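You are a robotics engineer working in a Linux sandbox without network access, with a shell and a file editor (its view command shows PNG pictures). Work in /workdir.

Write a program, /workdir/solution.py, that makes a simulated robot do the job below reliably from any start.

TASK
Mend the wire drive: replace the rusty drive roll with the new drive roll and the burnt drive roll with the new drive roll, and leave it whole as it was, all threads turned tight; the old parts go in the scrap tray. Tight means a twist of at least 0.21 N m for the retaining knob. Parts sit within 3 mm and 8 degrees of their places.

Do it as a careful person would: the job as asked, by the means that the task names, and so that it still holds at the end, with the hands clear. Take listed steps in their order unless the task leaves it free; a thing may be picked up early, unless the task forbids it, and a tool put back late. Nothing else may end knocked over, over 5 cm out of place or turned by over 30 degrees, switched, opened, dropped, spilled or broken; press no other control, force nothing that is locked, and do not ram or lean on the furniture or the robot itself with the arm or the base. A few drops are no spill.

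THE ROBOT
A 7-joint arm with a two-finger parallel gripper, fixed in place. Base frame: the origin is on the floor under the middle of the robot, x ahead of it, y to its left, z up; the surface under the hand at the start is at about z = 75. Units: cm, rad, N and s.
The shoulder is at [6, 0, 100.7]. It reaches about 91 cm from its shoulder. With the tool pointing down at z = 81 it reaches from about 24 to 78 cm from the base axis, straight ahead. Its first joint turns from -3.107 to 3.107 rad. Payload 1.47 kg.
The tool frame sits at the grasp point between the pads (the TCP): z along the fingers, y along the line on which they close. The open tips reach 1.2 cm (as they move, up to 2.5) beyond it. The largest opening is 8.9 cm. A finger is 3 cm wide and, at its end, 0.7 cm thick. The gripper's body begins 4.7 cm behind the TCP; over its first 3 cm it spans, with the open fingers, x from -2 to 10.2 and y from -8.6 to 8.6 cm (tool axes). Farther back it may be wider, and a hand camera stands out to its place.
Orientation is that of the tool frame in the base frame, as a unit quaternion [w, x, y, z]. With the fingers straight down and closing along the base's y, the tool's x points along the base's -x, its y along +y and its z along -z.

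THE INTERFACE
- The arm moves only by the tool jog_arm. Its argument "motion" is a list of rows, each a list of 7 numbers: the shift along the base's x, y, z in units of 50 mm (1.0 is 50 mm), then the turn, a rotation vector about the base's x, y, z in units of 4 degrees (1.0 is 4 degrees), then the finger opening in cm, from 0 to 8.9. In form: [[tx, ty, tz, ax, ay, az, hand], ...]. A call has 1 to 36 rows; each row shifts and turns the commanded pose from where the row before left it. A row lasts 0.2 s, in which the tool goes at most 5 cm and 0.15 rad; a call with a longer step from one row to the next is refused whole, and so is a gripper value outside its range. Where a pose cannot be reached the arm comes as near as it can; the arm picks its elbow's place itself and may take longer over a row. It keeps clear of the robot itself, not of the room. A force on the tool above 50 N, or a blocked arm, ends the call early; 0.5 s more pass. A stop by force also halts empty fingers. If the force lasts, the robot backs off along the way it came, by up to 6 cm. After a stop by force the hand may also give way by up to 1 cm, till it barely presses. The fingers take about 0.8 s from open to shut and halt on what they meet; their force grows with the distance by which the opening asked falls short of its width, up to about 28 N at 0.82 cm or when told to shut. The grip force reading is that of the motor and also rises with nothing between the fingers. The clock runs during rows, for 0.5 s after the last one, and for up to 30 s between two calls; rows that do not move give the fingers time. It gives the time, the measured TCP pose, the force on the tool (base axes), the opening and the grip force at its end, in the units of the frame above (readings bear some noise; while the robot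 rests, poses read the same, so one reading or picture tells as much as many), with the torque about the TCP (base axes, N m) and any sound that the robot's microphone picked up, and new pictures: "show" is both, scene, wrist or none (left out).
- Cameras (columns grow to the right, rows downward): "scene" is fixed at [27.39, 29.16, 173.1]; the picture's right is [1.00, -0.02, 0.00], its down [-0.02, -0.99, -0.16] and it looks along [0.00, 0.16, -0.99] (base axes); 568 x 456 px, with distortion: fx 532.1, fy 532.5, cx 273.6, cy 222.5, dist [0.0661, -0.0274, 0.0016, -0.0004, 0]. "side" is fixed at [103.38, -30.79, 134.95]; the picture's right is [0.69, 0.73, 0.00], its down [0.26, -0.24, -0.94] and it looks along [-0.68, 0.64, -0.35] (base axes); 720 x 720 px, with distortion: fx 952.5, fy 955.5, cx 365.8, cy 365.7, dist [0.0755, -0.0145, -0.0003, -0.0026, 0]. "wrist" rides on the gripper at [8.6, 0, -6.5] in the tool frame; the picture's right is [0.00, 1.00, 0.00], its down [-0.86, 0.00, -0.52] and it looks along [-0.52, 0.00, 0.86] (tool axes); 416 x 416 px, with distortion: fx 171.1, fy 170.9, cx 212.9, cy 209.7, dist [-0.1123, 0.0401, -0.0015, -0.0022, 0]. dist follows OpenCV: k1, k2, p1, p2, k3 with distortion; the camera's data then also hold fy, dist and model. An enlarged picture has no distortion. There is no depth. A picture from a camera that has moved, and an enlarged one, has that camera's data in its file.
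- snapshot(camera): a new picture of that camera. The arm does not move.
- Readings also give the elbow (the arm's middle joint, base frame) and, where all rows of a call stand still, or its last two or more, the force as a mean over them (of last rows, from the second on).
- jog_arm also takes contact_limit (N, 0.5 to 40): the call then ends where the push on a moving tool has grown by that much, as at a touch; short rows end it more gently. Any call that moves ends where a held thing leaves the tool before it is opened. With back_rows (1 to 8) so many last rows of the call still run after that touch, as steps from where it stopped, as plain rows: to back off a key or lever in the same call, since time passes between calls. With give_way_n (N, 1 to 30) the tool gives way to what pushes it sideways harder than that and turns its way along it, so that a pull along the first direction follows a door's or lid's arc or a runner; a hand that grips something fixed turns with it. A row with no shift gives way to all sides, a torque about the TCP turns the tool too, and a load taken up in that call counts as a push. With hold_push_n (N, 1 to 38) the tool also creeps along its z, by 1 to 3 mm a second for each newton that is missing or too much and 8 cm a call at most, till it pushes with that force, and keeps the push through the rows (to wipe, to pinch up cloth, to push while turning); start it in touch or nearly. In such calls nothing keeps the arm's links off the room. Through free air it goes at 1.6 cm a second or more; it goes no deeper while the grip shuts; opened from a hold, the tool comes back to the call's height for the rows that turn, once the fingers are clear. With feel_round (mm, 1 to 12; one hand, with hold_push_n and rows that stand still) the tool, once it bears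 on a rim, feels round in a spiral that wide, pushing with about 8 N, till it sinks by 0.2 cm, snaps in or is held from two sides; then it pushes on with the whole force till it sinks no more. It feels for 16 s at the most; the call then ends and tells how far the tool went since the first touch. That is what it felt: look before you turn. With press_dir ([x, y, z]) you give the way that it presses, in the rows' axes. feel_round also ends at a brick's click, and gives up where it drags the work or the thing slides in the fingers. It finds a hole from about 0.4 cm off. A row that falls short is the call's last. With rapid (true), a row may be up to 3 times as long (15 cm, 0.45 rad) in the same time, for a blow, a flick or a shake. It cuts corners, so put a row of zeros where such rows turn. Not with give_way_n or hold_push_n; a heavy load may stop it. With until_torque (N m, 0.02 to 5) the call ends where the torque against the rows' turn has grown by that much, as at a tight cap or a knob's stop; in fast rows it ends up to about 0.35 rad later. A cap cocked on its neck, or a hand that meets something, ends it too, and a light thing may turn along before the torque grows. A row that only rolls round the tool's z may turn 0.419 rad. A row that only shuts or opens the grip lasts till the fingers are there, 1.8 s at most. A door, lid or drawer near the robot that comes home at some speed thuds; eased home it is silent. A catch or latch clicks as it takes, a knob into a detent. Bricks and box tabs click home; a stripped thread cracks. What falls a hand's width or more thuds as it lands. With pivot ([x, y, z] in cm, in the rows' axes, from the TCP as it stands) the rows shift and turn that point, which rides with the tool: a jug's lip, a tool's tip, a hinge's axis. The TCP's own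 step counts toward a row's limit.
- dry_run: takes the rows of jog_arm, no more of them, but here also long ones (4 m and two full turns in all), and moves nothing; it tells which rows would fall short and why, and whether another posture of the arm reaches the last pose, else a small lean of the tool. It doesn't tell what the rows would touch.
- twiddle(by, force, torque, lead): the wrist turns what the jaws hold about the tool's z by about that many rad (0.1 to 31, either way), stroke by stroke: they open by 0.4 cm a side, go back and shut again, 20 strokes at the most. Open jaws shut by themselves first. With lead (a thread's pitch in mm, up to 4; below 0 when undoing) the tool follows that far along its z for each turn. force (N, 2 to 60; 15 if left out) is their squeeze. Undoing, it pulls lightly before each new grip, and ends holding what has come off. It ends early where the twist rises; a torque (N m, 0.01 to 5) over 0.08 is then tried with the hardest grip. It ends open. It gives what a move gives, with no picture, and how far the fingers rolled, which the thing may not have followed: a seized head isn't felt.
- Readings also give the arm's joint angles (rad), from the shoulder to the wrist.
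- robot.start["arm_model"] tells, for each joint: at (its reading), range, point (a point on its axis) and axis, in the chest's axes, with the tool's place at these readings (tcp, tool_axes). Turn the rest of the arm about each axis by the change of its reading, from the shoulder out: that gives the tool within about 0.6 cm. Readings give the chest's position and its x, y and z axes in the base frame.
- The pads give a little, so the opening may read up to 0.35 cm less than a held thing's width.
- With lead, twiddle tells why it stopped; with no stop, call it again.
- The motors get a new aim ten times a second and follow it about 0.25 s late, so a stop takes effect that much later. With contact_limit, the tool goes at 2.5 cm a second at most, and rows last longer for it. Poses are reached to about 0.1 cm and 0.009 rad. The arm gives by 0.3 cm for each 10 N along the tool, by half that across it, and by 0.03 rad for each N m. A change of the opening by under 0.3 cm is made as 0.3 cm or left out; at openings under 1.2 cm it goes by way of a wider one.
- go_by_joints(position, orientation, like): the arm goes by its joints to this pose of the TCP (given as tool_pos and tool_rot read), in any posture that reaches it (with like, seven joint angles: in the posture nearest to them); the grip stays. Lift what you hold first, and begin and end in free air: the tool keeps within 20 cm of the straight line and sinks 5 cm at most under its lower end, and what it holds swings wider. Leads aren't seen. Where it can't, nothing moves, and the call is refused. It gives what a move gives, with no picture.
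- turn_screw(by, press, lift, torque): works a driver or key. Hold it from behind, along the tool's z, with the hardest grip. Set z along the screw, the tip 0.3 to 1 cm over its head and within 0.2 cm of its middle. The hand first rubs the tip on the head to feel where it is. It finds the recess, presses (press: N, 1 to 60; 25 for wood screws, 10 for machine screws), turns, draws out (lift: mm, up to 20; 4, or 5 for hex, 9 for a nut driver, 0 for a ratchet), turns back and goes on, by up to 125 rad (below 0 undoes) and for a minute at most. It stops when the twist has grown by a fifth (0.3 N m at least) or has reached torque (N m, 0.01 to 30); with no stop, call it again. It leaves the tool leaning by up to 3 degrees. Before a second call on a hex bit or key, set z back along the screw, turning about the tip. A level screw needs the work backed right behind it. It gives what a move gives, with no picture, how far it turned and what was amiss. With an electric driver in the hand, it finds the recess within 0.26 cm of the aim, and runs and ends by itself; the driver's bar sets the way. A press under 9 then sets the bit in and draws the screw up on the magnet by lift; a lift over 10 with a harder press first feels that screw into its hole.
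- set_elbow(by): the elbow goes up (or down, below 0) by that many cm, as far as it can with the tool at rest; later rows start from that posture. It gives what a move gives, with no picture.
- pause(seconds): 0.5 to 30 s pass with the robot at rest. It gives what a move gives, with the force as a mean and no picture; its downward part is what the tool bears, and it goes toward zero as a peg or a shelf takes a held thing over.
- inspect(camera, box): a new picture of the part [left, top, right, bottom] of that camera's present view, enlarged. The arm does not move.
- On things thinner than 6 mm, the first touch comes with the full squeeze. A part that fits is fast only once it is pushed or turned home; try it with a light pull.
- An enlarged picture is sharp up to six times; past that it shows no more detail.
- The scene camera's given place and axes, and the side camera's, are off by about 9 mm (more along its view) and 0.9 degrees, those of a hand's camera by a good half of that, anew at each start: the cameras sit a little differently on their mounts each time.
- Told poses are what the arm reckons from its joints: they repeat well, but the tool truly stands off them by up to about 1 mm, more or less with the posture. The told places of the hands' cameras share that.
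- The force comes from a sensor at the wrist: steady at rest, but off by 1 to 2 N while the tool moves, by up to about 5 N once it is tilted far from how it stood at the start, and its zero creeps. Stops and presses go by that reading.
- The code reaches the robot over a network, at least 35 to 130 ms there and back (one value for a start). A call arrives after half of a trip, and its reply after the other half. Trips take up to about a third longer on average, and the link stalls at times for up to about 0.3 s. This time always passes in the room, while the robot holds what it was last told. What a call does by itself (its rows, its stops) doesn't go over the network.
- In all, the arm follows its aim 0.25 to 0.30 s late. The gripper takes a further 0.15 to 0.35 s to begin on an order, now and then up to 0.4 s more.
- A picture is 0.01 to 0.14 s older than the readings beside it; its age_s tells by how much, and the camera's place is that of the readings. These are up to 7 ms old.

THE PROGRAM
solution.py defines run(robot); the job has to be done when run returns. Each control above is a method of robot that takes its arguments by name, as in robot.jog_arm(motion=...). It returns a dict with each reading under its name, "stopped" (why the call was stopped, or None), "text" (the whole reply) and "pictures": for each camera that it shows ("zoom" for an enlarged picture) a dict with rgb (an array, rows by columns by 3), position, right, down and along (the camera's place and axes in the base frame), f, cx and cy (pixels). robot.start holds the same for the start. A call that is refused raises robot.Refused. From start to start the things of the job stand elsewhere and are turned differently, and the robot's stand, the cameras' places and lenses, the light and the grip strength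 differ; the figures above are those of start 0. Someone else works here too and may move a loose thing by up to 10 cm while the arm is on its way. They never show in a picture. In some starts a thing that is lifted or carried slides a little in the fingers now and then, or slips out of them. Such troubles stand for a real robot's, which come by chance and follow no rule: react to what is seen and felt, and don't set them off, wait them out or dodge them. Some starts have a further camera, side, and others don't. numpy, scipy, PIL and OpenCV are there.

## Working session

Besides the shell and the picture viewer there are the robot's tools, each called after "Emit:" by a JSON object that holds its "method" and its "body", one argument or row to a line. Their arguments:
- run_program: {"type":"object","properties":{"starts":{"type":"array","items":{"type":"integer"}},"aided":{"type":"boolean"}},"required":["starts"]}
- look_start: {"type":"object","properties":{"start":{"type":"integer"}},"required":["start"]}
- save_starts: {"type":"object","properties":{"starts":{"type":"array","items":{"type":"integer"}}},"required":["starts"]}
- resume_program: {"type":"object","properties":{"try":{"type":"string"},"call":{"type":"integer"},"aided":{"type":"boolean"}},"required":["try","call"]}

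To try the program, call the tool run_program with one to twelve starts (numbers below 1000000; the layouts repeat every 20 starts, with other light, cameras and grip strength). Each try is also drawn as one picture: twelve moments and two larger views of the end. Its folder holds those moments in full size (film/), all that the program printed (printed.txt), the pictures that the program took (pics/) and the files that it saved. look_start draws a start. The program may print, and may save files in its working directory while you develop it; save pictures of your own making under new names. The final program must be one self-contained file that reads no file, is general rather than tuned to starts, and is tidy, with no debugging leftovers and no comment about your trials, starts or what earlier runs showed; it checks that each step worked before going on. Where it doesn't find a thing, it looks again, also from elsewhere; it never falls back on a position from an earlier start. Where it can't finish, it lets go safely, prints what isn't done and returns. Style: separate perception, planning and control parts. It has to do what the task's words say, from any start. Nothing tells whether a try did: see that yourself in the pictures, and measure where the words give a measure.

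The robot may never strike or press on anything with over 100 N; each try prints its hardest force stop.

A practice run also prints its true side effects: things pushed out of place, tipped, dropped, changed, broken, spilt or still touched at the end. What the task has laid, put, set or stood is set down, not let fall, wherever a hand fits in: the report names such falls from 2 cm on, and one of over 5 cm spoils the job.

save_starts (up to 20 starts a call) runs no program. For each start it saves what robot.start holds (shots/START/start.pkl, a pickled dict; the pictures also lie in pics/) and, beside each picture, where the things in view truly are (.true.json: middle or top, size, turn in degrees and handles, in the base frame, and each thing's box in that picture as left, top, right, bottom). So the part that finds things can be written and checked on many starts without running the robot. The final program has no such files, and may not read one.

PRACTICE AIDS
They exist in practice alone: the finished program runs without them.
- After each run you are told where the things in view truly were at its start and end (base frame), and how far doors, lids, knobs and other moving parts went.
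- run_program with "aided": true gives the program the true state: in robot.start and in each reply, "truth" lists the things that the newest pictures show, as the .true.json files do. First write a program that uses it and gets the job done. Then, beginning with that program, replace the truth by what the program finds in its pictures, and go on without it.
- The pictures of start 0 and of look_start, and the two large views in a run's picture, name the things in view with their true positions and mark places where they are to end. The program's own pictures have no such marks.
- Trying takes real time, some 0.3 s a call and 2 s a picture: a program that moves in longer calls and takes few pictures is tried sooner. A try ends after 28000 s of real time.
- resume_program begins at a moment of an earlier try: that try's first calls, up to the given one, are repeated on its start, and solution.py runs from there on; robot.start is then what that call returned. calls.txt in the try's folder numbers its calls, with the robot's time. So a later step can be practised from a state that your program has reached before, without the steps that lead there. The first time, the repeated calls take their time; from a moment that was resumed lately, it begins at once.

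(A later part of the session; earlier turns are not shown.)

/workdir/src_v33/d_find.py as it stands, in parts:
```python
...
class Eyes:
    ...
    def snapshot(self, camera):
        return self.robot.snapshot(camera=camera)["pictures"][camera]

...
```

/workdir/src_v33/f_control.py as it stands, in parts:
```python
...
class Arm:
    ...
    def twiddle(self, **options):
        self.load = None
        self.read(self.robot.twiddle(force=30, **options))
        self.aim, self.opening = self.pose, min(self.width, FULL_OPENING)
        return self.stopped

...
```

Emit:
{"method": "resume_program", "body": {
  "try": "034_start114",
  "call": 273,
  "aided": true
}}

```text
start 114: the program ran to its end; ended at 959 s after 115 calls; force stops 0; side effects: none; picture: runs/035_start114/film.png
truly, at the start (base frame, cm): new drive roll middle [17.3, 52.0, 75.7], turned -84.0 degrees; new drive roll middle [14.4, 65.0, 75.7], turned -129.0 degrees; retaining knob middle [27.3, 52.3, 83.6], turned 0.0 degrees; retaining knob middle [35.7, 52.3, 83.6], turned 0.0 degrees; rusty drive roll middle [27.3, 52.3, 81.5], turned 0.0 degrees; burnt drive roll middle [35.7, 52.3, 81.5], turned 0.0 degrees; scrap tray top [49.1, 56.0, 75.4], turned 0.0 degrees; tube cover middle [7.5, 64.0, 80.1], turned 0.0 degrees; hose tail middle [4.3, 58.0, 77.5], turned 0.0 degrees; flow tube middle [1.0, 64.8, 79.2], turned 0.0 degrees; red float middle [8.3, 53.5, 75.9], turned 0.0 degrees; red valve knob middle [5.2, 48.0, 75.9], turned 0.0 degrees; flow meter block middle [-10.0, 53.0, 78.3], turned 0.0 degrees; pressure gauge middle [-10.0, 64.5, 77.5], turned 0.0 degrees; flow meter leaflet middle [-10.0, 79.2, 87.3], turned 0.0 degrees; sintered filter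 middle [-16.2, 62.0, 75.9], turned 0.0 degrees
truly, at the end (base frame, cm): new drive roll middle [27.3, 52.3, 81.5], turned -120.0 degrees; new drive roll middle [14.4, 65.0, 75.7], turned -129.0 degrees; retaining knob middle [27.3, 52.3, 83.6], turned 15.0 degrees; retaining knob middle [35.7, 52.3, 83.6], turned 0.0 degrees; rusty drive roll middle [48.8, 59.0, 76.1], turned -70.0 degrees; burnt drive roll middle [35.7, 52.3, 81.5], turned 0.0 degrees; scrap tray top [49.1, 56.0, 75.4], turned 0.0 degrees; wire drive middle [31.5, 56.5, 79.8], turned 0.0 degrees; red float middle [8.3, 53.5, 75.9], turned 0.0 degrees; tube cover middle [7.5, 64.0, 80.1], turned 0.0 degrees; scrap tray middle [49.1, 56.0, 76.2], turned 0.0 degrees; red valve knob middle [5.2, 48.0, 75.9], turned 0.0 degrees; hose tail middle [4.3, 58.0, 77.5], turned 0.0 degrees; wire drive leaflet middle [33.5, 79.2, 87.3], turned 0.0 degrees; flow tube middle [1.0, 64.8, 79.2], turned 0.0 degrees; bracket web middle [64.2, 59.0, 78.1], turned 90.0 degrees
clock: 847.2
tool_pos: [27.33, 52.27, 85.6]
tool_rot: [0.002, 0.793, 0.609, -0.005]
wrist_force: [-0.2, 0.2, 0.4]
mean force: [-0.19, 0.06, 0.25]
moment: [-0.03, -0.03, 0.0]
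gripper_width: 4.4
grip_force: 0.1
joint angles: [0.761, 0.489, 0.489, 1.777, -0.271, 0.955, 0.049]
elbow: [17.2, 14.11, 124.43]
chest position: [-0.0, -0.0, 100.69]
chest axes: [[1.0, 0.0, 0.0], [0.0, 1.0, 0.0], [0.0, 0.0, 1.0]]
fingers rolled: 3.176
strokes: 4
stopped: the twist at the wrist rose to the torque asked for
[{'name': 'retaining knob', 'centre': [27.3, 52.3, 83.6], 'size': [3.0, 3.0, 2.8], 'yaw': 15.0, 'tilt': 0, 'foot_top_z': [82.2, 85.0]}, {'name': 'retaining knob', 'centre': [35.7, 52.3, 83.6], 'size': [3.0, 3.0, 2.8], 'yaw': 0.0, 'tilt': 0, 'foot_top_z': [82.2, 85.0]}]
clock: 849.3
tool_pos: [27.33, 52.27, 85.61]
tool_rot: [0.002, 0.792, 0.61, -0.005]
wrist_force: [0.3, 0.0, 0.4]
mean force: [-0.01, 0.07, 0.42]
moment: [0.09, 0.23, -0.07]
gripper_width: 2.96
grip_force: 17.4
joint angles: [0.761, 0.489, 0.489, 1.777, -0.271, 0.956, 0.049]
elbow: [17.2, 14.11, 124.43]
joints allow a turn about the tool's z of: [3.316, -3.491]
chest position: [-0.0, -0.0, 100.69]
chest axes: [[1.0, 0.0, 0.0], [0.0, 1.0, 0.0], [0.0, 0.0, 1.0]]
0 yaw 75.05 w 2.96 g 18.5 Mz -0.090 sd 0.073 [{'yaw': 15.0}, {'yaw': 0.0}]
1 yaw 74.47 w 2.96 g 17.8 Mz 0.042 sd 0.149 [{'yaw': 15.0}, {'yaw': 0.0}]
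2 yaw 73.90 w 2.96 g 17.5 Mz -0.058 sd 0.121 [{'yaw': 15.0}, {'yaw': 0.0}]
3 yaw 73.42 w 2.96 g 17.5 Mz -0.013 sd 0.082 [{'yaw': 15.0}, {'yaw': 0.0}]
4 yaw 72.92 w 2.96 g 18.1 Mz 0.050 sd 0.118 [{'yaw': 15.0}, {'yaw': 0.0}]
5 yaw 72.60 w 2.91 g 17.6 Mz 0.020 sd 0.085 [{'yaw': 15.0}, {'yaw': 0.0}]
6 yaw 72.18 w 2.91 g 17.5 Mz -0.027 sd 0.093 [{'yaw': 15.0}, {'yaw': 0.0}]
7 yaw 71.61 w 2.91 g 18.0 Mz 0.012 sd 0.077 [{'yaw': 15.0}, {'yaw': 0.0}]
8 yaw 71.04 w 2.91 g 18.3 Mz 0.050 sd 0.056 [{'yaw': 15.0}, {'yaw': 0.0}]
9 yaw 70.72 w 2.91 g 17.9 Mz 0.092 sd 0.146 [{'yaw': 15.0}, {'yaw': 0.0}]
10 yaw 70.30 w 2.91 g 18.1 Mz 0.055 sd 0.069 [{'yaw': 15.0}, {'yaw': 0.0}]
11 yaw 69.80 w 2.91 g 18.1 Mz 0.085 sd 0.113 [{'yaw': 15.0}, {'yaw': 0.0}]
12 yaw 69.22 w 2.96 g 17.9 Mz 0.117 sd 0.164 [{'yaw': 15.0}, {'yaw': 0.0}]
13 yaw 68.65 w 2.96 g 17.6 Mz 0.087 sd 0.150 [{'yaw': 15.0}, {'yaw': 0.0}]
```

```bash
cd /workdir && ls && cat build.sh && cat solution.py | head -80 && ls runs | tail -20
```

```text
build.sh
dev
drop.sh
pics
runs
shots
solution.py
solution_final_034.py
src
src_v17
src_v25
src_v30
src_v31
src_v33
start0
#!/bin/bash
cd /workdir
cat src/[a-z]*.py > solution.py
[ "$1" = final ] || cat dev/hook.py >> solution.py
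python3 -c "import ast;ast.parse(open('/workdir/solution.py').read())" && wc -l solution.py
import numpy as np
from scipy.spatial.transform import Rotation
def yaw(r):
    w,x,y,z=r["tool_rot"]; R=Rotation.from_quat([x,y,z,w]).as_matrix(); return np.degrees(np.arctan2(R[1,0],R[0,0]))
def knobs(r):
    return [(t['centre'][0],t.get('turn',t.get('turned'))) for t in r.get('truth',[]) if 'knob' in t['name'] and 'retain' in t['name']] if isinstance(r.get('truth'),list) else r.get('truth')
def run(robot):
    print(robot.start['text'][:600])
    r=robot.snapshot(camera='wrist'); print(str([t for t in r['truth'] if 'retaining' in str(t)])[:700])
    op=2.6
    r=robot.jog_arm(motion=[[0,0,0,0,0,0,op]]*3); print(r['text'])
    for i in range(14):
        ms=[robot.pause(seconds=0.5) for _ in range(6)]
        m=[x['moment'][2] for x in ms]
        s=robot.snapshot(camera='wrist')
        print(i,'yaw %.2f'%yaw(ms[-1]),'w',ms[-1]['gripper_width'],'g',ms[-1]['grip_force'],'Mz %.3f sd %.3f'%(np.mean(m),np.std(m)),[{k:v for k,v in t.items() if 'turn' in k or 'yaw' in k} for t in s['truth'] if 'retaining' in str(t)])
        robot.jog_arm(motion=[[0,0,0,0,0,-0.125,op]]+[[0,0,0,0,0,0,op]]*2)
    robot.jog_arm(motion=[[0,0,0,0,0,0,4.4]]*3)
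033_start57
033_start58
033_start59
033_start61
033_start66
033_start67
033_start72
034_start100
034_start101
034_start103
034_start106
034_start108
034_start110
034_start112
034_start114
034_start115
034_start116
034_start118
034_start119
035_start114
```

```bash
cd /workdir && cat src/f_control.py
```

```text
# ----------------------------------------------------------------------------------------------
# Control
# ----------------------------------------------------------------------------------------------

class Trouble(Exception):
    """A step did not work; the cost is what that takes from the tries that are left for it."""

    cost = 1


class NotFound(Trouble):
    """A whole search has been in vain."""

    cost = 3


class Part:
    """A loose part: its pose where last known, and its pose in the tool frame while it is held."""

    def __init__(self, kind, state="", pose=None):
        self.kind, self.state, self.pose, self.held = kind, state, pose, None
        self.name = f"{state} {kind.name}".strip()
        self.fallen, self.failed_grasps = False, []


class Arm:
    """Moves the tool and the fingers, and checks that they did as they were told.

    The pose is the one measured, the aim the one commanded.
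    """

    ROWS = 36
    SETTLING_ROWS = 3
    TOUCH = 3.0
    SQUEEZE = 0.4
    ELBOW_UP = [-0.4, 0.0, 1.5, 0.0, 1.3, 0.0]

    def __init__(self, robot):
        self.robot, self.load = robot, None
        self.read(robot.start)
        self.aim, self.opening = self.pose, min(self.width, FULL_OPENING)

    def read(self, reply):
        w, x, y, z = reply["tool_rot"]
        self.pose = Pose(reply["tool_pos"], Rotation.from_quat([x, y, z, w]).as_matrix())
        self.width, self.joints = reply["gripper_width"], reply["joint angles"]
        self.moment, self.grip_force = np.array(reply["moment"]), reply["grip_force"]
        self.stopped = reply.get("stopped") or ""

    def is_at(self, goal, shift=0.4, angle=2.5 * DEG):
        return (np.linalg.norm(goal.p - self.pose.p) < shift
                and angle_between(self.pose, goal) < angle)

    @property
    def wound_up(self):
        """Whether the elbow has drifted so far that a joint is near its stop."""
        return np.abs(self.joints[0:5:2]).max() > 2.6

    def holds(self, kind):
        return self.grip_force > 3 and abs(self.width - kind.width) < 0.3

    def jog(self, poses, **options):
        """Lead the aim through poses, one to a row, until something stops the arm."""
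        for first in range(0, len(poses), self.ROWS):
            leg = [self.aim] + poses[first:first + self.ROWS]
            rows = [[*(b.p - a.p) / 5, *rotvec_of(b.R @ a.R.T) / (4 * DEG), self.opening]
                    for a, b in zip(leg, leg[1:])]
            self.read(self.robot.jog_arm(motion=np.array(rows).tolist(), **options))
            followed = not self.stopped and self.is_at(leg[-1])
            self.aim = leg[-1] if followed else self.pose
            self.check_load()
            if not followed:
                return

    def check_load(self):
        load = self.load
        if load:
            load.pose = self.pose @ load.held
            if not self.holds(load.kind):
                self.load, load.fallen = None, True
                raise Trouble(f"the {load.name} slipped out of the fingers")

    def go(self, goal, shift_step, **options):
        for _ in range(2):
            poses = path(self.aim, goal, -self.joints[6], shift_step, 0.13)[1:]
            self.jog(poses + poses[-1:] * self.SETTLING_ROWS, **options)
            if self.stopped or self.is_at(goal):
                break
        error = self.aim.inverse() @ self.pose
        self.aim = self.aim.nudged(0.25 * np.r_[error.p, rotvec_of(error.R)])

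    def move(self, *goals, shift_step=2.5):
        """Go through free air."""
        for goal in goals:
            if not self.is_at(goal, 0.15, 0.8 * DEG):
                self.go(goal, shift_step)
                if not self.is_at(goal, 0.8, 4 * DEG):
                    raise Trouble(f"the arm fell short ({self.stopped or 'out of reach'})")

    def approach(self, goal):
        """Go slowly where the hand is near things."""
        self.go(goal, 0.3, contact_limit=self.TOUCH)
        if not self.is_at(goal):
            raise Trouble("the hand met something on its way")

    def probe(self, shift, shift_step=0.1, limit=TOUCH):
        """Go on by a shift until the tool touches something. Tells whether it did."""
        shares = np.linspace(0, 1, int(np.linalg.norm(shift) / shift_step) + 2)[1:]
        self.jog([self.aim.shifted(share * shift) for share in shares], contact_limit=limit)
        return bool(self.stopped)

    def feel_in(self):
        """Feel round for the way down, and end with the held part resting lightly."""
        self.jog([self.aim] * 10, hold_push_n=8, feel_round=3, press_dir=[0, 0, -1])
        if not self.stopped:
            self.probe(-0.5 * UP, shift_step=0.05, limit=2.0)

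    def set_opening(self, opening):
        self.load, self.opening = None, min(opening, FULL_OPENING)
        self.jog([self.aim] * 2)

    def take(self, part, pose):
        """Close the fingers on a part, only so far that they cannot flick it away if it slips."""
        self.set_opening(part.kind.width - self.SQUEEZE)
        if not self.holds(part.kind):
            self.jog([self.aim] * 3)
        if not self.holds(part.kind):
            self.set_opening(max(self.width, part.kind.width) + 0.9)
            raise Trouble(f"the fingers missed the {part.name}")
        self.carry(part, pose)

    def carry(self, part, pose):
        self.load, self.opening = part, part.kind.width - self.SQUEEZE
        part.pose, part.held = pose, part.kind.facing(self.pose.inverse() @ pose, -UP)
        part.fallen, part.failed_grasps = False, []

    def unwind(self):
        """Change to the posture with the elbow up, near the robot and high over the bench."""
        goal = lookout(bearing(self.pose.p))
        self.move(goal)
        x, y, z, w = Rotation.from_matrix(goal.R).as_quat()
        with suppress(self.robot.Refused):
            self.read(self.robot.go_by_joints(position=goal.p.tolist(), orientation=[w, x, y, z],
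                                              like=[goal.yaw, *self.ELBOW_UP]))
        self.aim = self.pose

    def twiddle(self, **options):
        self.load = None
        self.read(self.robot.twiddle(force=30, **options))
        self.aim, self.opening = self.pose, min(self.width, FULL_OPENING)
        return self.stopped

    def bears_twist(self, twist):
        """Whether what the open fingers stand round holds against a clockwise twist."""
        opening, zero = self.opening, self.moment[2]
        self.set_opening(0.0)
        felt = 0.0
        for _ in range(12):
            self.jog([self.aim @ Pose.level((0, 0, 0), 0.5 * DEG)] * 3)
            felt = self.moment[2] - zero
            if felt >= twist:
                break
        self.set_opening(opening)
        return felt >= twist
```

```bash
cd /workdir && ./build.sh final && cmp solution.py solution_final_034.py && cat src/g_job.py
```

```text
2046 solution.py


# ----------------------------------------------------------------------------------------------
# The job
# ----------------------------------------------------------------------------------------------

class Station:
    """The robot at the bench: it finds the things, and picks parts up and sets them down."""

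    def __init__(self, robot):
        self.arm = Arm(robot)
        self.eyes = Eyes(robot, self.arm)
        self.bench = self.tray = None
        self.scene_error = np.zeros(3)
        self.white = np.ones(3)
        self.loose, self.first_views = [], []

    def travel(self, goal):
        """Go to a tool pose over the things, and come down on it with care."""
        tool, load = self.arm.pose, self.arm.load
        hop = load and self.bench.hop(tool, goal, load)
        if hop:
            self.arm.move(*hop, shift_step=1.0)
        elif np.linalg.norm((goal.p - tool.p)[:2]) > 1 or angle_between(tool, goal) > 10 * DEG:
            self.back_off()
            self.arm.move(*self.bench.route(self.arm.pose, self.bench.drawn_back(goal)))
        if goal.p[2] < self.bench.travel_z - 0.1:
            self.arm.approach(goal)
        else:
            self.arm.move(goal)

    def back_off(self):
        tool = self.arm.pose
        if tool.p[2] < self.bench.travel_z - 0.3:
            near = leaned_into_reach(tool.shifted(-2.5 * tool.axis))
            self.arm.move(near, self.bench.drawn_back(near), shift_step=1.0)

    def lookouts(self):
        """Move the arm to one place after another, so that the cameras see past it."""
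        yield
        tool = self.arm.pose
        self.arm.move(leaned_into_reach(Pose([*tool.p[:2], max(tool.p[2], 97.0)], tool.R)))
        for swing_by in (0, -30, 30, -60, 60):
            self.arm.move(lookout(bearing(tool.p) + swing_by * DEG))
            yield

    def watch(self, point):
        self.travel(self.bench.looking_at(point, height=15.0))
        if self.arm.opening < FULL_OPENING - 0.3:
            self.arm.set_opening(FULL_OPENING)
        return self.eyes.wide()

    def views_round(self, point, height, half):
        """Enlarged views of a point: one from above it, then two pairs from opposite sides."""
        centre, views = self.bench.looking_at(point, height, ahead=6.0), []
        for shift in [(0, 0, 0), (0, 4, 0), (0, -4, 0), (-3.5, 0, 0), (3.5, 0, 0)]:
            self.travel(leaned_into_reach(centre @ Pose(shift)))
            views.append(self.eyes.close_up(point, half))
        return views

    # Finding the drive and the tray

    def find_drive(self):
        for _ in self.lookouts():
            for camera, least in ((self.eyes.overview, 0.5), (self.eyes.wide, 0.55)):
                score, guess = spot_drive(camera())
                if score < least:
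                    continue
                self.arm.move(Bench(guess).looking_at(guess.p, height=15.0))
                view = self.eyes.close_up(guess([0, 1, 0]), 14)
                drive, share = fit_drive(view, guess, UNKNOWN, reach=4.5)
                if share > 0.5:
                    return drive, guess
        raise NotFound("the wire drive was not found")

    def survey(self):
        """Find the drive, and use it to learn where the hand's camera sits."""
        drive, guess = self.find_drive()
        self.bench, sightings = Bench(drive), []
        for tool in list(self.bench.calibration_poses()):
            self.arm.move(tool)
            view = self.eyes.close_up(drive([0, 1, 0]), 10.5)
            seen, share = fit_drive(view, drive, UNKNOWN, reach=3.0)
            if share > 0.6:
                sightings.append((view, view.camera.inverse() @ seen))
        if len(sightings) < 5:
            raise Trouble("the wire drive could not be measured")
        mount, drive = calibrate(sightings, self.eyes.mount, drive)
        views = [view for view, seen in sightings
                 if np.linalg.norm(view.camera(seen.p) - drive.p) < 0.25]
        if len(views) < len(sightings) - 1:
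            raise Trouble("the views of the wire drive do not agree")
        self.eyes.mount, self.bench = mount, Bench(drive)
        self.scene_error = (drive.p - guess.p) * [1, 1, 0]
        self.white = colour_on(views, drive @ Pose([0, -1.2, 0]), 0.9, 0.0)
        self.first_views = [self.watch(point) for point in self.bench.watch_points()]
        return views

    def sees_drive(self):
        """Bring the drive's pose up to date from where the hand is."""
        drive = self.bench.drive
        view = self.eyes.close_up(drive([0, 1, 0]), 8.5)
        for reach in (0.0, 2.5):
            seen, share = fit_drive(view, drive, reach=reach)
            if share > 0.6:
                self.bench.drive = seen
                return True
        return False

    def look_at_drive(self):
        self.travel(self.bench.looking_at(self.bench.drive.p, height=10.0, ahead=2.0))
        if not self.sees_drive():
            drive, _ = self.find_drive()
            self.bench.drive = Pose([*drive.p[:2], self.bench.drive.p[2]],
                                    Pose.level(drive.p, drive.yaw).R)
            self.travel(self.bench.looking_at(drive.p, height=10.0, ahead=2.0))
            if not self.sees_drive():
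                raise Trouble("the wire drive was lost from sight")

    def sees_tray(self):
        """Bring the tray's pose, and that of what is in it, up to date from where the hand is."""
        score, tray = spot_tray(self.eyes.wide(), self.bench.floor_z)
        if score < 0.7:
            return False
        if self.tray:
            tray = Pose.level(tray.p, self.tray.yaw + wrap(tray.yaw - self.tray.yaw, np.pi))
            for part in filter(self.in_tray, self.loose):
                part.pose = tray @ self.tray.inverse() @ part.pose
        self.tray = tray
        return True

    def look_at_tray(self):
        if self.tray:
            self.travel(self.bench.looking_at(self.tray.p, height=14.0))
            if self.sees_tray():
                return
        for _ in self.lookouts():
            score, guess = spot_tray(self.eyes.overview(), self.bench.floor_z)
            if score > 0.4 and self.bench.allows(guess.p):
                self.travel(self.bench.looking_at(guess.p + self.scene_error, height=17.0))
            if self.sees_tray():
                return
        raise NotFound("the scrap tray was not found")

    def in_tray(self, part):
        if part.pose is None:
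            return False
        x, y, z = self.tray.inverse()(part.kind.middle(part.pose))
        return (np.abs([x, y]) < TRAY_SIZE / 2 - 1.2).all() and z < TRAY_RIM

    # Finding loose parts

    def likely_places(self, kind):
        """Points on the bench near which such a part seems to stand, the likeliest first."""
        bench = self.bench
        level = bench.floor_z + kind.height
        for view_from in [None] + [(x, y) for y in (-6, 6) for x in (-18, 0, 18)] + [None]:
            if view_from:
                centre = np.r_[bench.first_seen([*view_from, 0])[:2], level]
                self.travel(bench.looking_at(centre, height=17.0))
                spots = spot_rounds(self.eyes.close_up(centre, 14), kind, centre, 14)
            else:
                centre = np.r_[bench.drive.p[:2], level]
                spots = [(score, point + self.scene_error)
                         for score, point in spot_rounds(self.eyes.overview(), kind, centre, 38, 9)]
            for score, point in spots:
                if score > 0.5 and bench.allows(point) and not bench.over_drive(point):
                    yield point

    def standing_near(self, kind, point):
        """The poses and views of parts that stand on the bench or on the deck near a point."""
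        levels = np.array([self.bench.floor_z, self.bench.drive.p[2] + DECK_Z]) + kind.height
        place = np.r_[point[:2], levels[0]]
        self.travel(self.bench.looking_at(place))
        view = self.eyes.close_up(place, 9)
        tops = [top for z in levels
                for score, top in spot_rounds(view, kind, np.r_[place[:2], z], 8, 3) if score > 0.4]
        for top in sorted(tops, key=lambda top: np.linalg.norm(top - point)):
            view = self.eyes.close_up(top, 3.5)
            pose, share = fit_standing(view, kind, top)
            if share > kind.sure:
                yield pose, [view]

    def left_standing(self, kind, last):
        """The pose and views of a part that still stands upright where it was set down."""
        views = self.views_round(kind.middle(last), height=10.0, half=4.5)
        pose = fit(views, kind.contour, last, UPRIGHT, (0.5, 0.35, 0.25, 0.15, 0.1, 0.06))
        if support(views, kind.contour, pose) > 1.2 * kind.sure:
            yield pose, views

    def landing_places(self, point):
        """The place under a point, then those where the bench no longer looks as it did."""
        def distance(place):
            return np.linalg.norm((place - point)[:2])

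        yield self.bench.landing(point + 10 * UP, point)
        watched = zip(self.bench.watch_points(), self.first_views)
        for centre, before in sorted(watched, key=lambda pair: distance(pair[0])):
            now = self.watch(centre)
            places = [self.bench.landing(now.camera.p, spot)
                      for spot in spot_changes(before, now, centre, 14)]
            yield from sorted(filter(self.bench.allows, places), key=distance)[:12]

    def fallen_near(self, kind, point):
        """The poses and views of parts that lie anyhow, after a fall from a point."""
        for place in self.landing_places(point):
            views = self.views_round(place, height=10.0, half=4.5)
            pose, share = fit_fallen(views, kind, place)
            if share > kind.sure:
                yield pose, views

    def sightings(self, part):
        """Poses and views of parts of its kind, from the likeliest place to the least likely."""
        kind, last = part.kind, part.pose
        if kind is KNOB and last and last.tilt < DEG and not part.fallen:
            yield from self.left_standing(kind, last)
        if last:
            for search in (self.standing_near, self.fallen_near)[::-1 if part.fallen else 1]:
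                yield from search(kind, last.p)
        for place in self.likely_places(kind) if kind is ROLL else []:
            yield from self.standing_near(kind, place)
        if not last:
            yield from self.fallen_near(kind, self.bench.drive.p)

    def is_wanted(self, part, pose, views):
        """A roll's state shows in its face's colour; one on its edge is the one that is missing."""
        if self.bench.is_mounted(part.kind, pose.p) or not self.bench.has_room_for(part.kind, pose):
            return False
        if part.kind is KNOB:
            return is_black(colour_on(views, pose, 1.0, KNOB.grip_height) / self.white)
        if pose.tilt < 50 * DEG:
            return roll_state(colour_on(views, pose, 1.55, ROLL.height) / self.white) == part.state
        return all(np.linalg.norm(other.pose.p - pose.p) > 2 for other in self.others(part))

    def others(self, part):
        return [other for other in self.loose if other is not part and other.pose]

    def find(self, part):
        for pose, views in self.sightings(part):
            if self.is_wanted(part, pose, views):
                part.pose = levelled(pose)
                return
        raise NotFound(f"the {part.name} was not found")

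    # Picking up and setting down

    def surroundings(self, part):
        """Points on whatever stands round a part, other than the drive."""
        middle, floor_z = part.kind.middle(part.pose), self.bench.floor_z
        if self.bench.over_drive(middle):
            return np.empty((0, 3))
        views = self.views_round(middle + 5 * UP, height=13.0, half=14.0)
        points = raised_points(views, floor_z, self.bench.travel_z - 2)
        own = distance_to(part.kind.solids, part.pose.inverse()(points)) < 0.5
        return filled_out(points[~own & ~self.bench.over_drive(points, 0.6)], floor_z)

    def known_obstacles(self, part):
        points = [other.kind.cover(other.pose) for other in self.others(part)]
        return np.vstack([self.bench.obstacles(), tray_rim(self.tray), *points])

    def pick(self, part):
        """Take hold of a part that lies loose."""
        kind = part.kind
        tool = plan_grasp(kind, part.pose, self.bench.floor_z, self.known_obstacles(part),
                          self.surroundings(part), part.failed_grasps)
        if not tool:
            part.failed_grasps = []
            raise Trouble(f"the hand has no room at the {part.name}")
        part.failed_grasps.append(tool)
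        self.arm.set_opening(kind.wide)
        self.travel(tool.shifted(-4 * tool.axis))
        view = self.eyes.close_up(kind.middle(part.pose), 3.4)
        seen, share = fit_part([view], kind, part.pose, RESTING * [0.4, 0.4, 0.1, 1, 1, 1])
        moved = kind.grip_point(seen) - kind.grip_point(part.pose)
        if share < 0.8 * kind.sure or np.linalg.norm(moved) > 0.8:
            raise Trouble(f"the {part.name} is no longer where it was")
        self.close_in(tool.shifted(moved), kind)
        self.arm.take(part, levelled(seen))

    def fetch(self, part):
        self.find(part)
        self.pick(part)

    def close_in(self, tool, kind):
        """Bring the open fingers down beside a part."""
        self.arm.approach(tool.shifted(-(kind.height - kind.tip_height + 0.6) * tool.axis))
        self.arm.probe(tool.p - self.arm.aim.p, shift_step=0.15)
        if not self.arm.is_at(tool, 0.35):
            raise Trouble(f"the fingers met something beside the {kind.name}")

    def measure_grip(self, part):
        kind = part.kind
        view = self.eyes.close_up(self.arm.pose(kind.middle(part.held)), 3.0, past_load=False)
        held, share = fit_held(view, kind, part.held)
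        if share > 0.35:
            part.held = held
        return share > 0.35

    def lower(self, part, tool):
        """Set the held part down at a tool pose; tells whether it came to stand there."""
        self.travel(leaned_into_reach(tool.shifted(3.0 * UP)))
        self.arm.approach(tool.shifted(2.0 * UP))
        if not self.arm.probe(-3.3 * UP) or self.arm.pose.p[2] > tool.p[2] + 0.6:
            return False
        self.arm.set_opening(part.kind.width + 0.7)
        rest_z = part.kind.bottom(tool @ part.held)
        part.pose = Pose.level([*part.pose.p[:2], rest_z], part.pose.yaw)
        return True

    def setting_down(self, part, point):
        return plan_setting_down(part.kind, part.held, point, self.known_obstacles(part),
                                 self.bench.facing)

    def put_in_tray(self, part):
        self.look_at_tray()
        self.measure_grip(part)
        for spot in tray_spots(self.tray, [other.pose.p for other in self.others(part)]):
            if self.lower(part, self.setting_down(part, spot)):
                return
        raise Trouble(f"the {part.name} could not be set down in the tray")

    def park(self, part, spot):
        """Stand the held part on a spot of the drive; one that would topple goes in the tray."""
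        def plan():
            return self.setting_down(part, self.bench.drive(spot))

        if part.kind is KNOB and (plan() @ part.held).axis[2] < np.cos(TIPPING):
            self.put_in_tray(part)
            part.fallen = True
            raise Trouble(f"the {part.name} has to be turned up in two steps")
        self.travel(plan().shifted(3.5 * UP))
        if not self.sees_drive():
            self.look_at_drive()
        self.measure_grip(part)
        if not self.lower(part, plan()):
            raise Trouble(f"the {part.name} could not be set down on the deck")
        self.back_off()


class Job(Station):
    """The steps of the repair, each tried until it has been seen to work."""

    TRIES = 9

    def __init__(self, robot):
        super().__init__(robot)
        self.left = ["replacing the rusty drive roll", "replacing the burnt drive roll",
                     "the last look at the scrap tray"]

    def persist(self, step, *arguments):
        tries = self.TRIES
        while True:
            try:
                if tries < self.TRIES:
                    self.recover()
                return step(*arguments)
            except Trouble as trouble:
                tries -= trouble.cost
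                if tries <= 0:
                    raise
                print(f"{trouble}; trying again")

    def recover(self):
        if not self.arm.load and self.arm.grip_force > 3:
            self.arm.set_opening(self.arm.width + 0.8)
        if self.bench:
            self.back_off()
        if self.arm.wound_up:
            self.arm.unwind()

    def run(self):
        views = self.persist(self.survey)

        def rustiness(x):
            knob = [Cylinder((0, 0), KNOB.radius, (ROLL.height + 1.4, ROLL.height + KNOB.height))]
            red, _, blue = colour_on(views, self.bench.on_shaft(x), 1.7, ROLL.height, knob)
            return red / blue

        shafts = sorted(self.bench.mounted, key=rustiness, reverse=True)
        old_rolls = Part(ROLL, "rusty"), Part(ROLL, "burnt")
        self.persist(self.look_at_tray)
        for old, x in zip(old_rolls, shafts):
            self.replace_roll(old, x)
            self.left.pop(0)
        for old, x in zip(old_rolls, shafts):
            self.persist(self.scrap_roll, old, x)
        self.left.pop(0)
        self.clear_hand()

    def replace_roll(self, old, x):
        knob = Part(KNOB)
        self.loose += [knob, old]
        self.persist(self.take_off_knob, knob, x)
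        self.persist(self.scrap_roll, old, x)
        self.persist(self.mount_roll, Part(ROLL, "new"), x)
        self.persist(self.mount_knob, knob, x)
        self.loose.remove(knob)

    # Work at a shaft

    def go_to_shaft(self, kind, x, z):
        """Bring the open fingers down beside a part that sits on a shaft."""
        def plan():
            return straight_grasp(kind, self.bench.on_shaft(x, z), self.bench.facing)

        self.look_at_drive()
        self.arm.set_opening(kind.width + 0.9)
        self.travel(plan().shifted(3.5 * UP))
        if not self.sees_drive():
            raise Trouble("the wire drive was lost from sight")
        self.close_in(plan(), kind)

    def knob_height(self, x):
        """How high the knob stands on a shaft, or None if it is not there."""
        self.look_at_drive()
        view = self.eyes.close_up(self.bench.on_shaft(x, 3.2).p, 3.5)
        spread = np.r_[0.03, 0.03, 0.5, 1 * DEG, 1 * DEG, 1 * DEG]
        pose, share = max((fit_part([view], KNOB, self.bench.on_shaft(x, z), spread, (0.15, 0.1))
                           for z in np.arange(ROLL.height, STUD_TOP + 0.2, 0.3)),
                          key=lambda result: result[1])
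        return pose.p[2] - self.bench.drive.p[2] if share > KNOB.sure else None

    def roll_is_seated(self, x):
        self.look_at_drive()
        shaft = self.bench.on_shaft(x)
        view = self.eyes.close_up(shaft(UP), 3.5)
        pose, share = max((fit_part([view], ROLL, shaft.shifted(z * UP), RESTING, (0.2, 0.1))
                           for z in (0.0, 0.6, 1.2)), key=lambda result: result[1])
        return (share > ROLL.sure and np.linalg.norm(pose.p - shaft.p) < 0.2
                and pose.tilt < 4 * DEG)

    def line_up(self, part, x, z, gap):
        """Hold a part straight over its place on a shaft, with a gap under it."""
        def plan():
            return plan_mounting(part.kind, part.held, self.bench.on_shaft(x, z),
                                 self.known_obstacles(part))

        def demand(good_grip):
            if not good_grip:
                self.park(part, deck_corner(x))
                raise Trouble(f"the {part.name} needs a new grip")

        demand(grip_is_fit(part.kind, part.held))
        self.travel(plan().shifted((gap + 0.5) * UP))
        if not self.sees_drive():
            self.look_at_drive()
        for step in (self.travel, self.arm.approach):
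            demand(self.measure_grip(part) and grip_is_fit(part.kind, part.held))
            step(plan().shifted(gap * UP))
            self.sees_drive()

    def slide_down(self, part, z):
        """Lower a held part on its shaft, by feel if it catches. Tells whether it is down."""
        def gap():
            return part.pose.p[2] - self.bench.drive.p[2] - z

        for limit in (3.0, 5.0):
            if gap() > 0.25:
                self.arm.probe(-(gap() + 0.45) * UP, shift_step=0.08, limit=limit)
        if gap() > 0.25:
            self.arm.feel_in()
        return -0.4 < gap() < 0.28

    def unscrew(self, knob, x, z):
        self.go_to_shaft(KNOB, x, z)
        held = self.arm.pose.inverse() @ self.bench.on_shaft(x, z)
        for _ in range(5):
            if self.arm.twiddle(by=-20, lead=-THREAD_PITCH_MM):
                break
        if "come off" not in self.arm.stopped:
            raise Trouble(f"the retaining knob did not come off ({self.arm.stopped})")
        self.arm.carry(knob, self.arm.pose @ held)
        self.bench.mounted[x] = 1
        if self.arm.probe(0.8 * UP, limit=4.0):
            self.arm.set_opening(KNOB.width + 0.9)
            raise Trouble("the retaining knob still hangs on its thread")

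    def lift_off(self, old, x):
        self.go_to_shaft(ROLL, x, 0.0)
        self.arm.take(old, self.bench.on_shaft(x))
        self.bench.mounted[x] = 0
        if self.arm.probe((STUD_TOP + 0.5) * UP, shift_step=0.15, limit=12.0):
            self.arm.set_opening(ROLL.width + 0.7)
            raise Trouble(f"the {old.name} sticks on its shaft")

    # The four steps; each takes up from where its last try left off

    def take_off_knob(self, knob, x):
        if not self.arm.load:
            z = self.knob_height(x)
            if z is not None or self.bench.mounted[x] == 2:
                self.unscrew(knob, x, z or ROLL.height)
            else:
                self.fetch(knob)
        straight = grip_is_fit(KNOB, knob.held)
        self.park(knob, self.bench.knob_spot(x) if straight else deck_corner(-x))

    def is_scrapped(self, old):
        self.look_at_tray()
        self.find(old)
        return self.in_tray(old)

    def scrap_roll(self, old, x):
        if old.pose is None:
            self.lift_off(old, x)
        elif not self.arm.load:
            if self.is_scrapped(old):
                if not old.fallen:
                    return
                old.fallen = False
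            self.pick(old)
        self.put_in_tray(old)
        if not self.is_scrapped(old):
            raise Trouble(f"the {old.name} is not in the tray")

    def mount_roll(self, new, x):
        if self.arm.load or new.pose is None or not self.roll_is_seated(x):
            if not self.arm.load:
                self.fetch(new)
            self.line_up(new, x, 0.0, STUD_TOP + 0.5)
            if not self.slide_down(new, 0.0):
                raise Trouble("the new drive roll did not go down on its shaft")
            self.arm.set_opening(ROLL.width + 0.5)
            if not self.roll_is_seated(x):
                raise Trouble("the new drive roll does not sit on its shaft")
        self.bench.mounted[x] = 1

    def mount_knob(self, knob, x):
        z = None if self.arm.load else self.knob_height(x)
        if z is not None:
            self.go_to_shaft(KNOB, x, z)
        else:
            if not self.arm.load:
                self.fetch(knob)
            self.line_up(knob, x, THREAD_START, STUD_TOP - THREAD_START + 0.5)
            if not self.slide_down(knob, THREAD_START):
                raise Trouble("the retaining knob did not find its stud")
        for _ in range(5):
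            if self.arm.twiddle(by=20, lead=THREAD_PITCH_MM, torque=1.4 * TIGHT_TWIST):
                break
        if "torque" not in self.arm.stopped or not self.arm.bears_twist(1.15 * TIGHT_TWIST):
            raise Trouble(f"the retaining knob did not come tight ({self.arm.stopped})")
        z = self.knob_height(x)
        if z is None or abs(z - ROLL.height) > 0.2:
            raise Trouble("the retaining knob does not sit on its roll")
        self.bench.mounted[x] = 2

    # Leaving the bench

    def clear_hand(self):
        self.travel(self.bench.looking_at(self.bench.drive.p, height=17.0, ahead=8.0))

    def let_go(self):
        """Put down whatever is in the hand, and draw the hand away."""
        self.recover()
        part = self.arm.load
        if part:
            taken = [self.bench.drive.inverse()(other.pose.p)[0] for other in self.others(part)
                     if self.bench.over_drive(other.pose.p)]
            self.park(part, deck_corner(-taken[0] if taken else 1))
        if self.bench:
            self.clear_hand()


def run(robot):
    job = Job(robot)
    try:
        job.run()
    except (Trouble, robot.Refused) as trouble:
        print(f"Stopped: {trouble}. Not done: {', '.join(job.left) or 'drawing the hand away'}.")
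        try:
            job.persist(job.let_go)
        except (Trouble, robot.Refused) as trouble:
            print(f"The hand could not be cleared: {trouble}.")
```

```bash
cd /workdir && sed -n 255,290p runs/034_start114/calls.txt | cut -c1-260; echo ...; sed -n 420,440p runs/034_start114/calls.txt | cut -c1-260; ls runs/034_start114 runs/035_start114; cat runs/035_start114/printed.txt | cut -c1-400
```

```text
255 659.0 s jog_arm
256 659.0 s inspect
257 661.3 s jog_arm
258 665.8 s jog_arm
259 667.9 s jog_arm
260 670.0 s jog_arm
261 672.7 s jog_arm
262 674.1 s jog_arm
263 674.2 s inspect
264 674.3 s inspect
265 676.1 s jog_arm
266 676.2 s inspect
267 676.4 s inspect
268 678.0 s jog_arm
269 678.1 s inspect
270 681.7 s jog_arm
271 747.7 s twiddle
272 812.3 s twiddle
273 847.2 s twiddle
274 848.9 s jog_arm
275 850.1 s jog_arm
276 851.3 s jog_arm
277 852.5 s jog_arm
278 854.0 s jog_arm
279 855.8 s jog_arm
280 857.4 s jog_arm
281 859.3 s jog_arm
282 859.3 s inspect
283 859.5 s inspect
284 859.9 s inspect
285 860.0 s inspect
286 860.4 s inspect
287 861.8 s jog_arm
288 863.4 s jog_arm
289 865.0 s jog_arm
290 865.1 s inspect
...
420 1297.0 s jog_arm
421 1299.6 s jog_arm
422 1301.1 s jog_arm
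423 1301.2 s inspect
424 1301.4 s inspect
425 1303.2 s jog_arm
426 1303.3 s inspect
427 1303.5 s inspect
428 1305.2 s jog_arm
429 1305.3 s inspect
430 1308.9 s jog_arm
431 1376.3 s twiddle
432 1440.6 s twiddle
433 1476.2 s twiddle
434 1477.8 s jog_arm
435 1479.1 s jog_arm
436 1480.3 s jog_arm
437 1481.5 s jog_arm
438 1483.0 s jog_arm
439 1484.8 s jog_arm
440 1486.4 s jog_arm
runs/034_start114:
calls.txt
film
film.png
pics
printed.txt
solution.py

runs/035_start114:
calls.txt
film
film.png
pics
printed.txt
solution.py
clock: 847.2
tool_pos: [27.33, 52.27, 85.6]
tool_rot: [0.002, 0.793, 0.609, -0.005]
wrist_force: [-0.2, 0.2, 0.4]
mean force: [-0.19, 0.06, 0.25]
moment: [-0.03, -0.03, 0.0]
gripper_width: 4.4
grip_force: 0.1
joint angles: [0.761, 0.489, 0.489, 1.777, -0.271, 0.955, 0.049]
elbow: [17.2, 14.11, 124.43]
chest position: [-0.0, -0.0, 100.69]
chest axes: [[1.0, 0.0, 0.0], [0.0, 1.0, 0.0], [0.0, 0.0, 1.0]]
fingers rolled: 3.176
strokes: 4
stopped: the twist at the wrist rose to the torque asked for
[{'name': 'retaining knob', 'centre': [27.3, 52.3, 83.6], 'size': [3.0, 3.0, 2.8], 'yaw': 15.0, 'tilt': 0, 'foot_top_z': [82.2, 85.0]}, {'name': 'retaining knob', 'centre': [35.7, 52.3, 83.6], 'size': [3.0, 3.0, 2.8], 'yaw': 0.0, 'tilt': 0, 'foot_top_z': [82.2, 85.0]}]
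clock: 849.3
tool_pos: [27.33, 52.27, 85.61]
tool_rot: [0.002, 0.792, 0.61, -0.005]
wrist_force: [0.3, 0.0, 0.4]
mean force: [-0.01, 0.07, 0.42]
moment: [0.09, 0.23, -0.07]
gripper_width: 2.96
grip_force: 17.4
joint angles: [0.761, 0.489, 0.489, 1.777, -0.271, 0.956, 0.049]
elbow: [17.2, 14.11, 124.43]
joints allow a turn about the tool's z of: [3.316, -3.491]
chest position: [-0.0, -0.0, 100.69]
chest axes: [[1.0, 0.0, 0.0], [0.0, 1.0, 0.0], [0.0, 0.0, 1.0]]
0 yaw 75.05 w 2.96 g 18.5 Mz -0.090 sd 0.073 [{'yaw': 15.0}, {'yaw': 0.0}]
1 yaw 74.47 w 2.96 g 17.8 Mz 0.042 sd 0.149 [{'yaw': 15.0}, {'yaw': 0.0}]
2 yaw 73.90 w 2.96 g 17.5 Mz -0.058 sd 0.121 [{'yaw': 15.0}, {'yaw': 0.0}]
3 yaw 73.42 w 2.96 g 17.5 Mz -0.013 sd 0.082 [{'yaw': 15.0}, {'yaw': 0.0}]
4 yaw 72.92 w 2.96 g 18.1 Mz 0.050 sd 0.118 [{'yaw': 15.0}, {'yaw': 0.0}]
5 yaw 72.60 w 2.91 g 17.6 Mz 0.020 sd 0.085 [{'yaw': 15.0}, {'yaw': 0.0}]
6 yaw 72.18 w 2.91 g 17.5 Mz -0.027 sd 0.093 [{'yaw': 15.0}, {'yaw': 0.0}]
7 yaw 71.61 w 2.91 g 18.0 Mz 0.012 sd 0.077 [{'yaw': 15.0}, {'yaw': 0.0}]
8 yaw 71.04 w 2.91 g 18.3 Mz 0.050 sd 0.056 [{'yaw': 15.0}, {'yaw': 0.0}]
9 yaw 70.72 w 2.91 g 17.9 Mz 0.092 sd 0.146 [{'yaw': 15.0}, {'yaw': 0.0}]
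10 yaw 70.30 w 2.91 g 18.1 Mz 0.055 sd 0.069 [{'yaw': 15.0}, {'yaw': 0.0}]
11 yaw 69.80 w 2.91 g 18.1 Mz 0.085 sd 0.113 [{'yaw': 15.0}, {'yaw': 0.0}]
12 yaw 69.22 w 2.96 g 17.9 Mz 0.117 sd 0.164 [{'yaw': 15.0}, {'yaw': 0.0}]
13 yaw 68.65 w 2.96 g 17.6 Mz 0.087 sd 0.150 [{'yaw': 15.0}, {'yaw': 0.0}]
```

```bash
cd /workdir && cat > solution.py <<'EOF'
import numpy as np
from scipy.spatial.transform import Rotation
def yaw(r):
    w,x,y,z=r["tool_rot"]; R=Rotation.from_quat([x,y,z,w]).as_matrix(); return np.degrees(np.arctan2(R[1,0],R[0,0]))
def kn(robot):
    s=robot.snapshot(camera='wrist')
    return [(t['yaw'],t['centre']) for t in s['truth'] if 'retaining' in t['name']][:1]
def run(robot):
    print('start',kn(robot))
    r=robot.jog_arm(motion=[[0,0,0,0,0,0,0.0]]*3)
    for i in range(16):
        ms=[robot.pause(seconds=0.5) for _ in range(10)]
        m=[x['moment'][2] for x in ms]
        print(i,'yaw %.2f'%yaw(ms[-1]),'w',ms[-1]['gripper_width'],'g',ms[-1]['grip_force'],'Mz %.3f sd %.3f'%(np.mean(m),np.std(m)),kn(robot))
        robot.jog_arm(motion=[[0,0,0,0,0,-0.375,0.0]]+[[0,0,0,0,0,0,0.0]]*2)
    robot.jog_arm(motion=[[0,0,0,0,0,0,4.4]]*3)
    for tq in (0.294,0.294,0.4,0.5,0.7,1.0):
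        r=robot.twiddle(by=3,lead=1.25,torque=tq,force=30)
        print(tq,r['fingers rolled'],r['strokes'],r['stopped'],r.get('sound'),kn(robot))
EOF
```

```text
(no output)
```

Emit:
{"method": "resume_program", "body": {
  "try": "034_start114",
  "call": 273,
  "aided": true
}}

```text
start 114: the program ran to its end; ended at 1156 s after 207 calls; force stops 0; side effects: none; picture: runs/036_start114/film.png
truly, at the start (base frame, cm): new drive roll middle [17.3, 52.0, 75.7], turned -84.0 degrees; new drive roll middle [14.4, 65.0, 75.7], turned -129.0 degrees; retaining knob middle [27.3, 52.3, 83.6], turned 0.0 degrees; retaining knob middle [35.7, 52.3, 83.6], turned 0.0 degrees; rusty drive roll middle [27.3, 52.3, 81.5], turned 0.0 degrees; burnt drive roll middle [35.7, 52.3, 81.5], turned 0.0 degrees; scrap tray top [49.1, 56.0, 75.4], turned 0.0 degrees; tube cover middle [7.5, 64.0, 80.1], turned 0.0 degrees; hose tail middle [4.3, 58.0, 77.5], turned 0.0 degrees; flow tube middle [1.0, 64.8, 79.2], turned 0.0 degrees; red float middle [8.3, 53.5, 75.9], turned 0.0 degrees; red valve knob middle [5.2, 48.0, 75.9], turned 0.0 degrees; flow meter block middle [-10.0, 53.0, 78.3], turned 0.0 degrees; pressure gauge middle [-10.0, 64.5, 77.5], turned 0.0 degrees; flow meter leaflet middle [-10.0, 79.2, 87.3], turned 0.0 degrees; sintered filter middle [-16.2, 62.0, 75.9], turned 0.0 degrees
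truly, at the end (base frame, cm): new drive roll middle [27.3, 52.3, 81.5], turned -120.0 degrees; new drive roll middle [14.4, 65.0, 75.7], turned -129.0 degrees; retaining knob middle [27.3, 52.3, 83.6], turned 11.0 degrees; retaining knob middle [35.7, 52.3, 83.6], turned 0.0 degrees; rusty drive roll middle [48.8, 59.0, 76.1], turned -70.0 degrees; burnt drive roll middle [35.7, 52.3, 81.5], turned 0.0 degrees; scrap tray top [49.1, 56.0, 75.4], turned 0.0 degrees; wire drive middle [31.5, 56.5, 79.8], turned 0.0 degrees; red float middle [8.3, 53.5, 75.9], turned 0.0 degrees; tube cover middle [7.5, 64.0, 80.1], turned 0.0 degrees; scrap tray middle [49.1, 56.0, 76.2], turned 0.0 degrees; red valve knob middle [5.2, 48.0, 75.9], turned 0.0 degrees; hose tail middle [4.3, 58.0, 77.5], turned 0.0 degrees; wire drive leaflet middle [33.5, 79.2, 87.3], turned 0.0 degrees; flow tube middle [1.0, 64.8, 79.2], turned 0.0 degrees; flow meter block middle [-10.0, 53.0, 78.3], turned 0.0 degrees
start [(15.0, [27.3, 52.3, 83.6])]
0 yaw 75.05 w 2.96 g 27.7 Mz -0.026 sd 0.198 [(15.0, [27.3, 52.3, 83.6])]
1 yaw 73.42 w 2.96 g 27.5 Mz -0.060 sd 0.223 [(15.0, [27.3, 52.3, 83.6])]
2 yaw 72.09 w 2.91 g 27.6 Mz 0.026 sd 0.225 [(15.0, [27.3, 52.3, 83.6])]
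3 yaw 70.62 w 2.91 g 27.9 Mz 0.011 sd 0.149 [(15.0, [27.3, 52.3, 83.6])]
4 yaw 69.22 w 2.96 g 27.4 Mz 0.217 sd 0.160 [(15.0, [27.3, 52.3, 83.6])]
5 yaw 67.89 w 2.96 g 28.4 Mz 0.129 sd 0.183 [(15.0, [27.3, 52.3, 83.6])]
6 yaw 66.33 w 2.96 g 27.8 Mz 0.153 sd 0.169 [(14.0, [27.3, 52.3, 83.6])]
7 yaw 64.68 w 2.96 g 27.8 Mz 0.068 sd 0.143 [(14.0, [27.3, 52.3, 83.6])]
8 yaw 63.19 w 2.96 g 27.7 Mz 0.104 sd 0.187 [(14.0, [27.3, 52.3, 83.6])]
9 yaw 61.75 w 2.96 g 27.4 Mz 0.168 sd 0.148 [(13.0, [27.3, 52.3, 83.6])]
10 yaw 60.41 w 3.01 g 27.4 Mz 0.017 sd 0.181 [(13.0, [27.3, 52.3, 83.6])]
11 yaw 58.57 w 3.01 g 28.1 Mz -0.064 sd 0.200 [(13.0, [27.3, 52.3, 83.6])]
12 yaw 57.13 w 3.01 g 27.7 Mz 0.100 sd 0.132 [(13.0, [27.3, 52.3, 83.6])]
13 yaw 55.54 w 2.96 g 27.7 Mz -0.020 sd 0.225 [(13.0, [27.3, 52.3, 83.6])]
14 yaw 54.10 w 2.96 g 28.0 Mz 0.022 sd 0.230 [(13.0, [27.3, 52.3, 83.6])]
15 yaw 52.47 w 2.96 g 28.3 Mz 0.020 sd 0.179 [(13.0, [27.3, 52.3, 83.6])]
0.294 0.0 2 the twist at the wrist rose to the torque asked for None [(13.0, [27.3, 52.3, 83.6])]
0.294 1.588 4 the twist at the wrist rose to the torque asked for None [(12.0, [27.3, 52.3, 83.6])]
0.4 0.0 2 the twist at the wrist rose to the torque asked for None [(12.0, [27.3, 52.3, 83.6])]
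0.5 0.0 2 the twist at the wrist rose to the torque asked for None [(12.0, [27.3, 52.3, 83.6])]
0.7 3.002 3 None None [(11.0, [27.3, 52.3, 83.6])]
1.0 3.002 3 None None [(11.0, [27.3, 52.3, 83.6])]
```

```bash
cd /workdir && cat > solution.py <<'EOF'
import numpy as np
from scipy.spatial.transform import Rotation
def yaw(r):
    w,x,y,z=r["tool_rot"]; R=Rotation.from_quat([x,y,z,w]).as_matrix(); return np.degrees(np.arctan2(R[1,0],R[0,0]))
def kn(robot):
    s=robot.snapshot(camera='wrist')
    return [(t['yaw'],t['centre'][2]) for t in s['truth'] if 'retaining' in t['name']][:1]
def run(robot):
    print(robot.start['text'][-300:])
    k=kn(robot); print('start',k)
    r=robot.jog_arm(motion=[[0,0,0,0,0,0,2.6]]*3)
    left=(k[0][0]-15)%360
    print('left',left)
    if left>50:
        n=int((left-50)/4)
        while n>0:
            m=min(n,30); n-=m
            r=robot.jog_arm(motion=[[0,0,-0.125*4/360/5,0,0,-1,2.6]]*m)
    for i in range(30):
        ms=[robot.pause(seconds=0.5) for _ in range(12)]
        m=[x['moment'][2] for x in ms]
        print(i,'yaw %.2f'%yaw(ms[-1]),'w',ms[-1]['gripper_width'],'g',ms[-1]['grip_force'],'first %.2f Mz %.3f sd %.3f'%(r['moment'][2],np.mean(m),np.std(m)),'Fz',ms[-1]['mean force'],kn(robot))
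        r=robot.jog_arm(motion=[[0,0,0,0,0,-0.75,2.6]])
    robot.jog_arm(motion=[[0,0,0,0,0,0,4.4]]*3)
EOF
```

```text
(no output)
```

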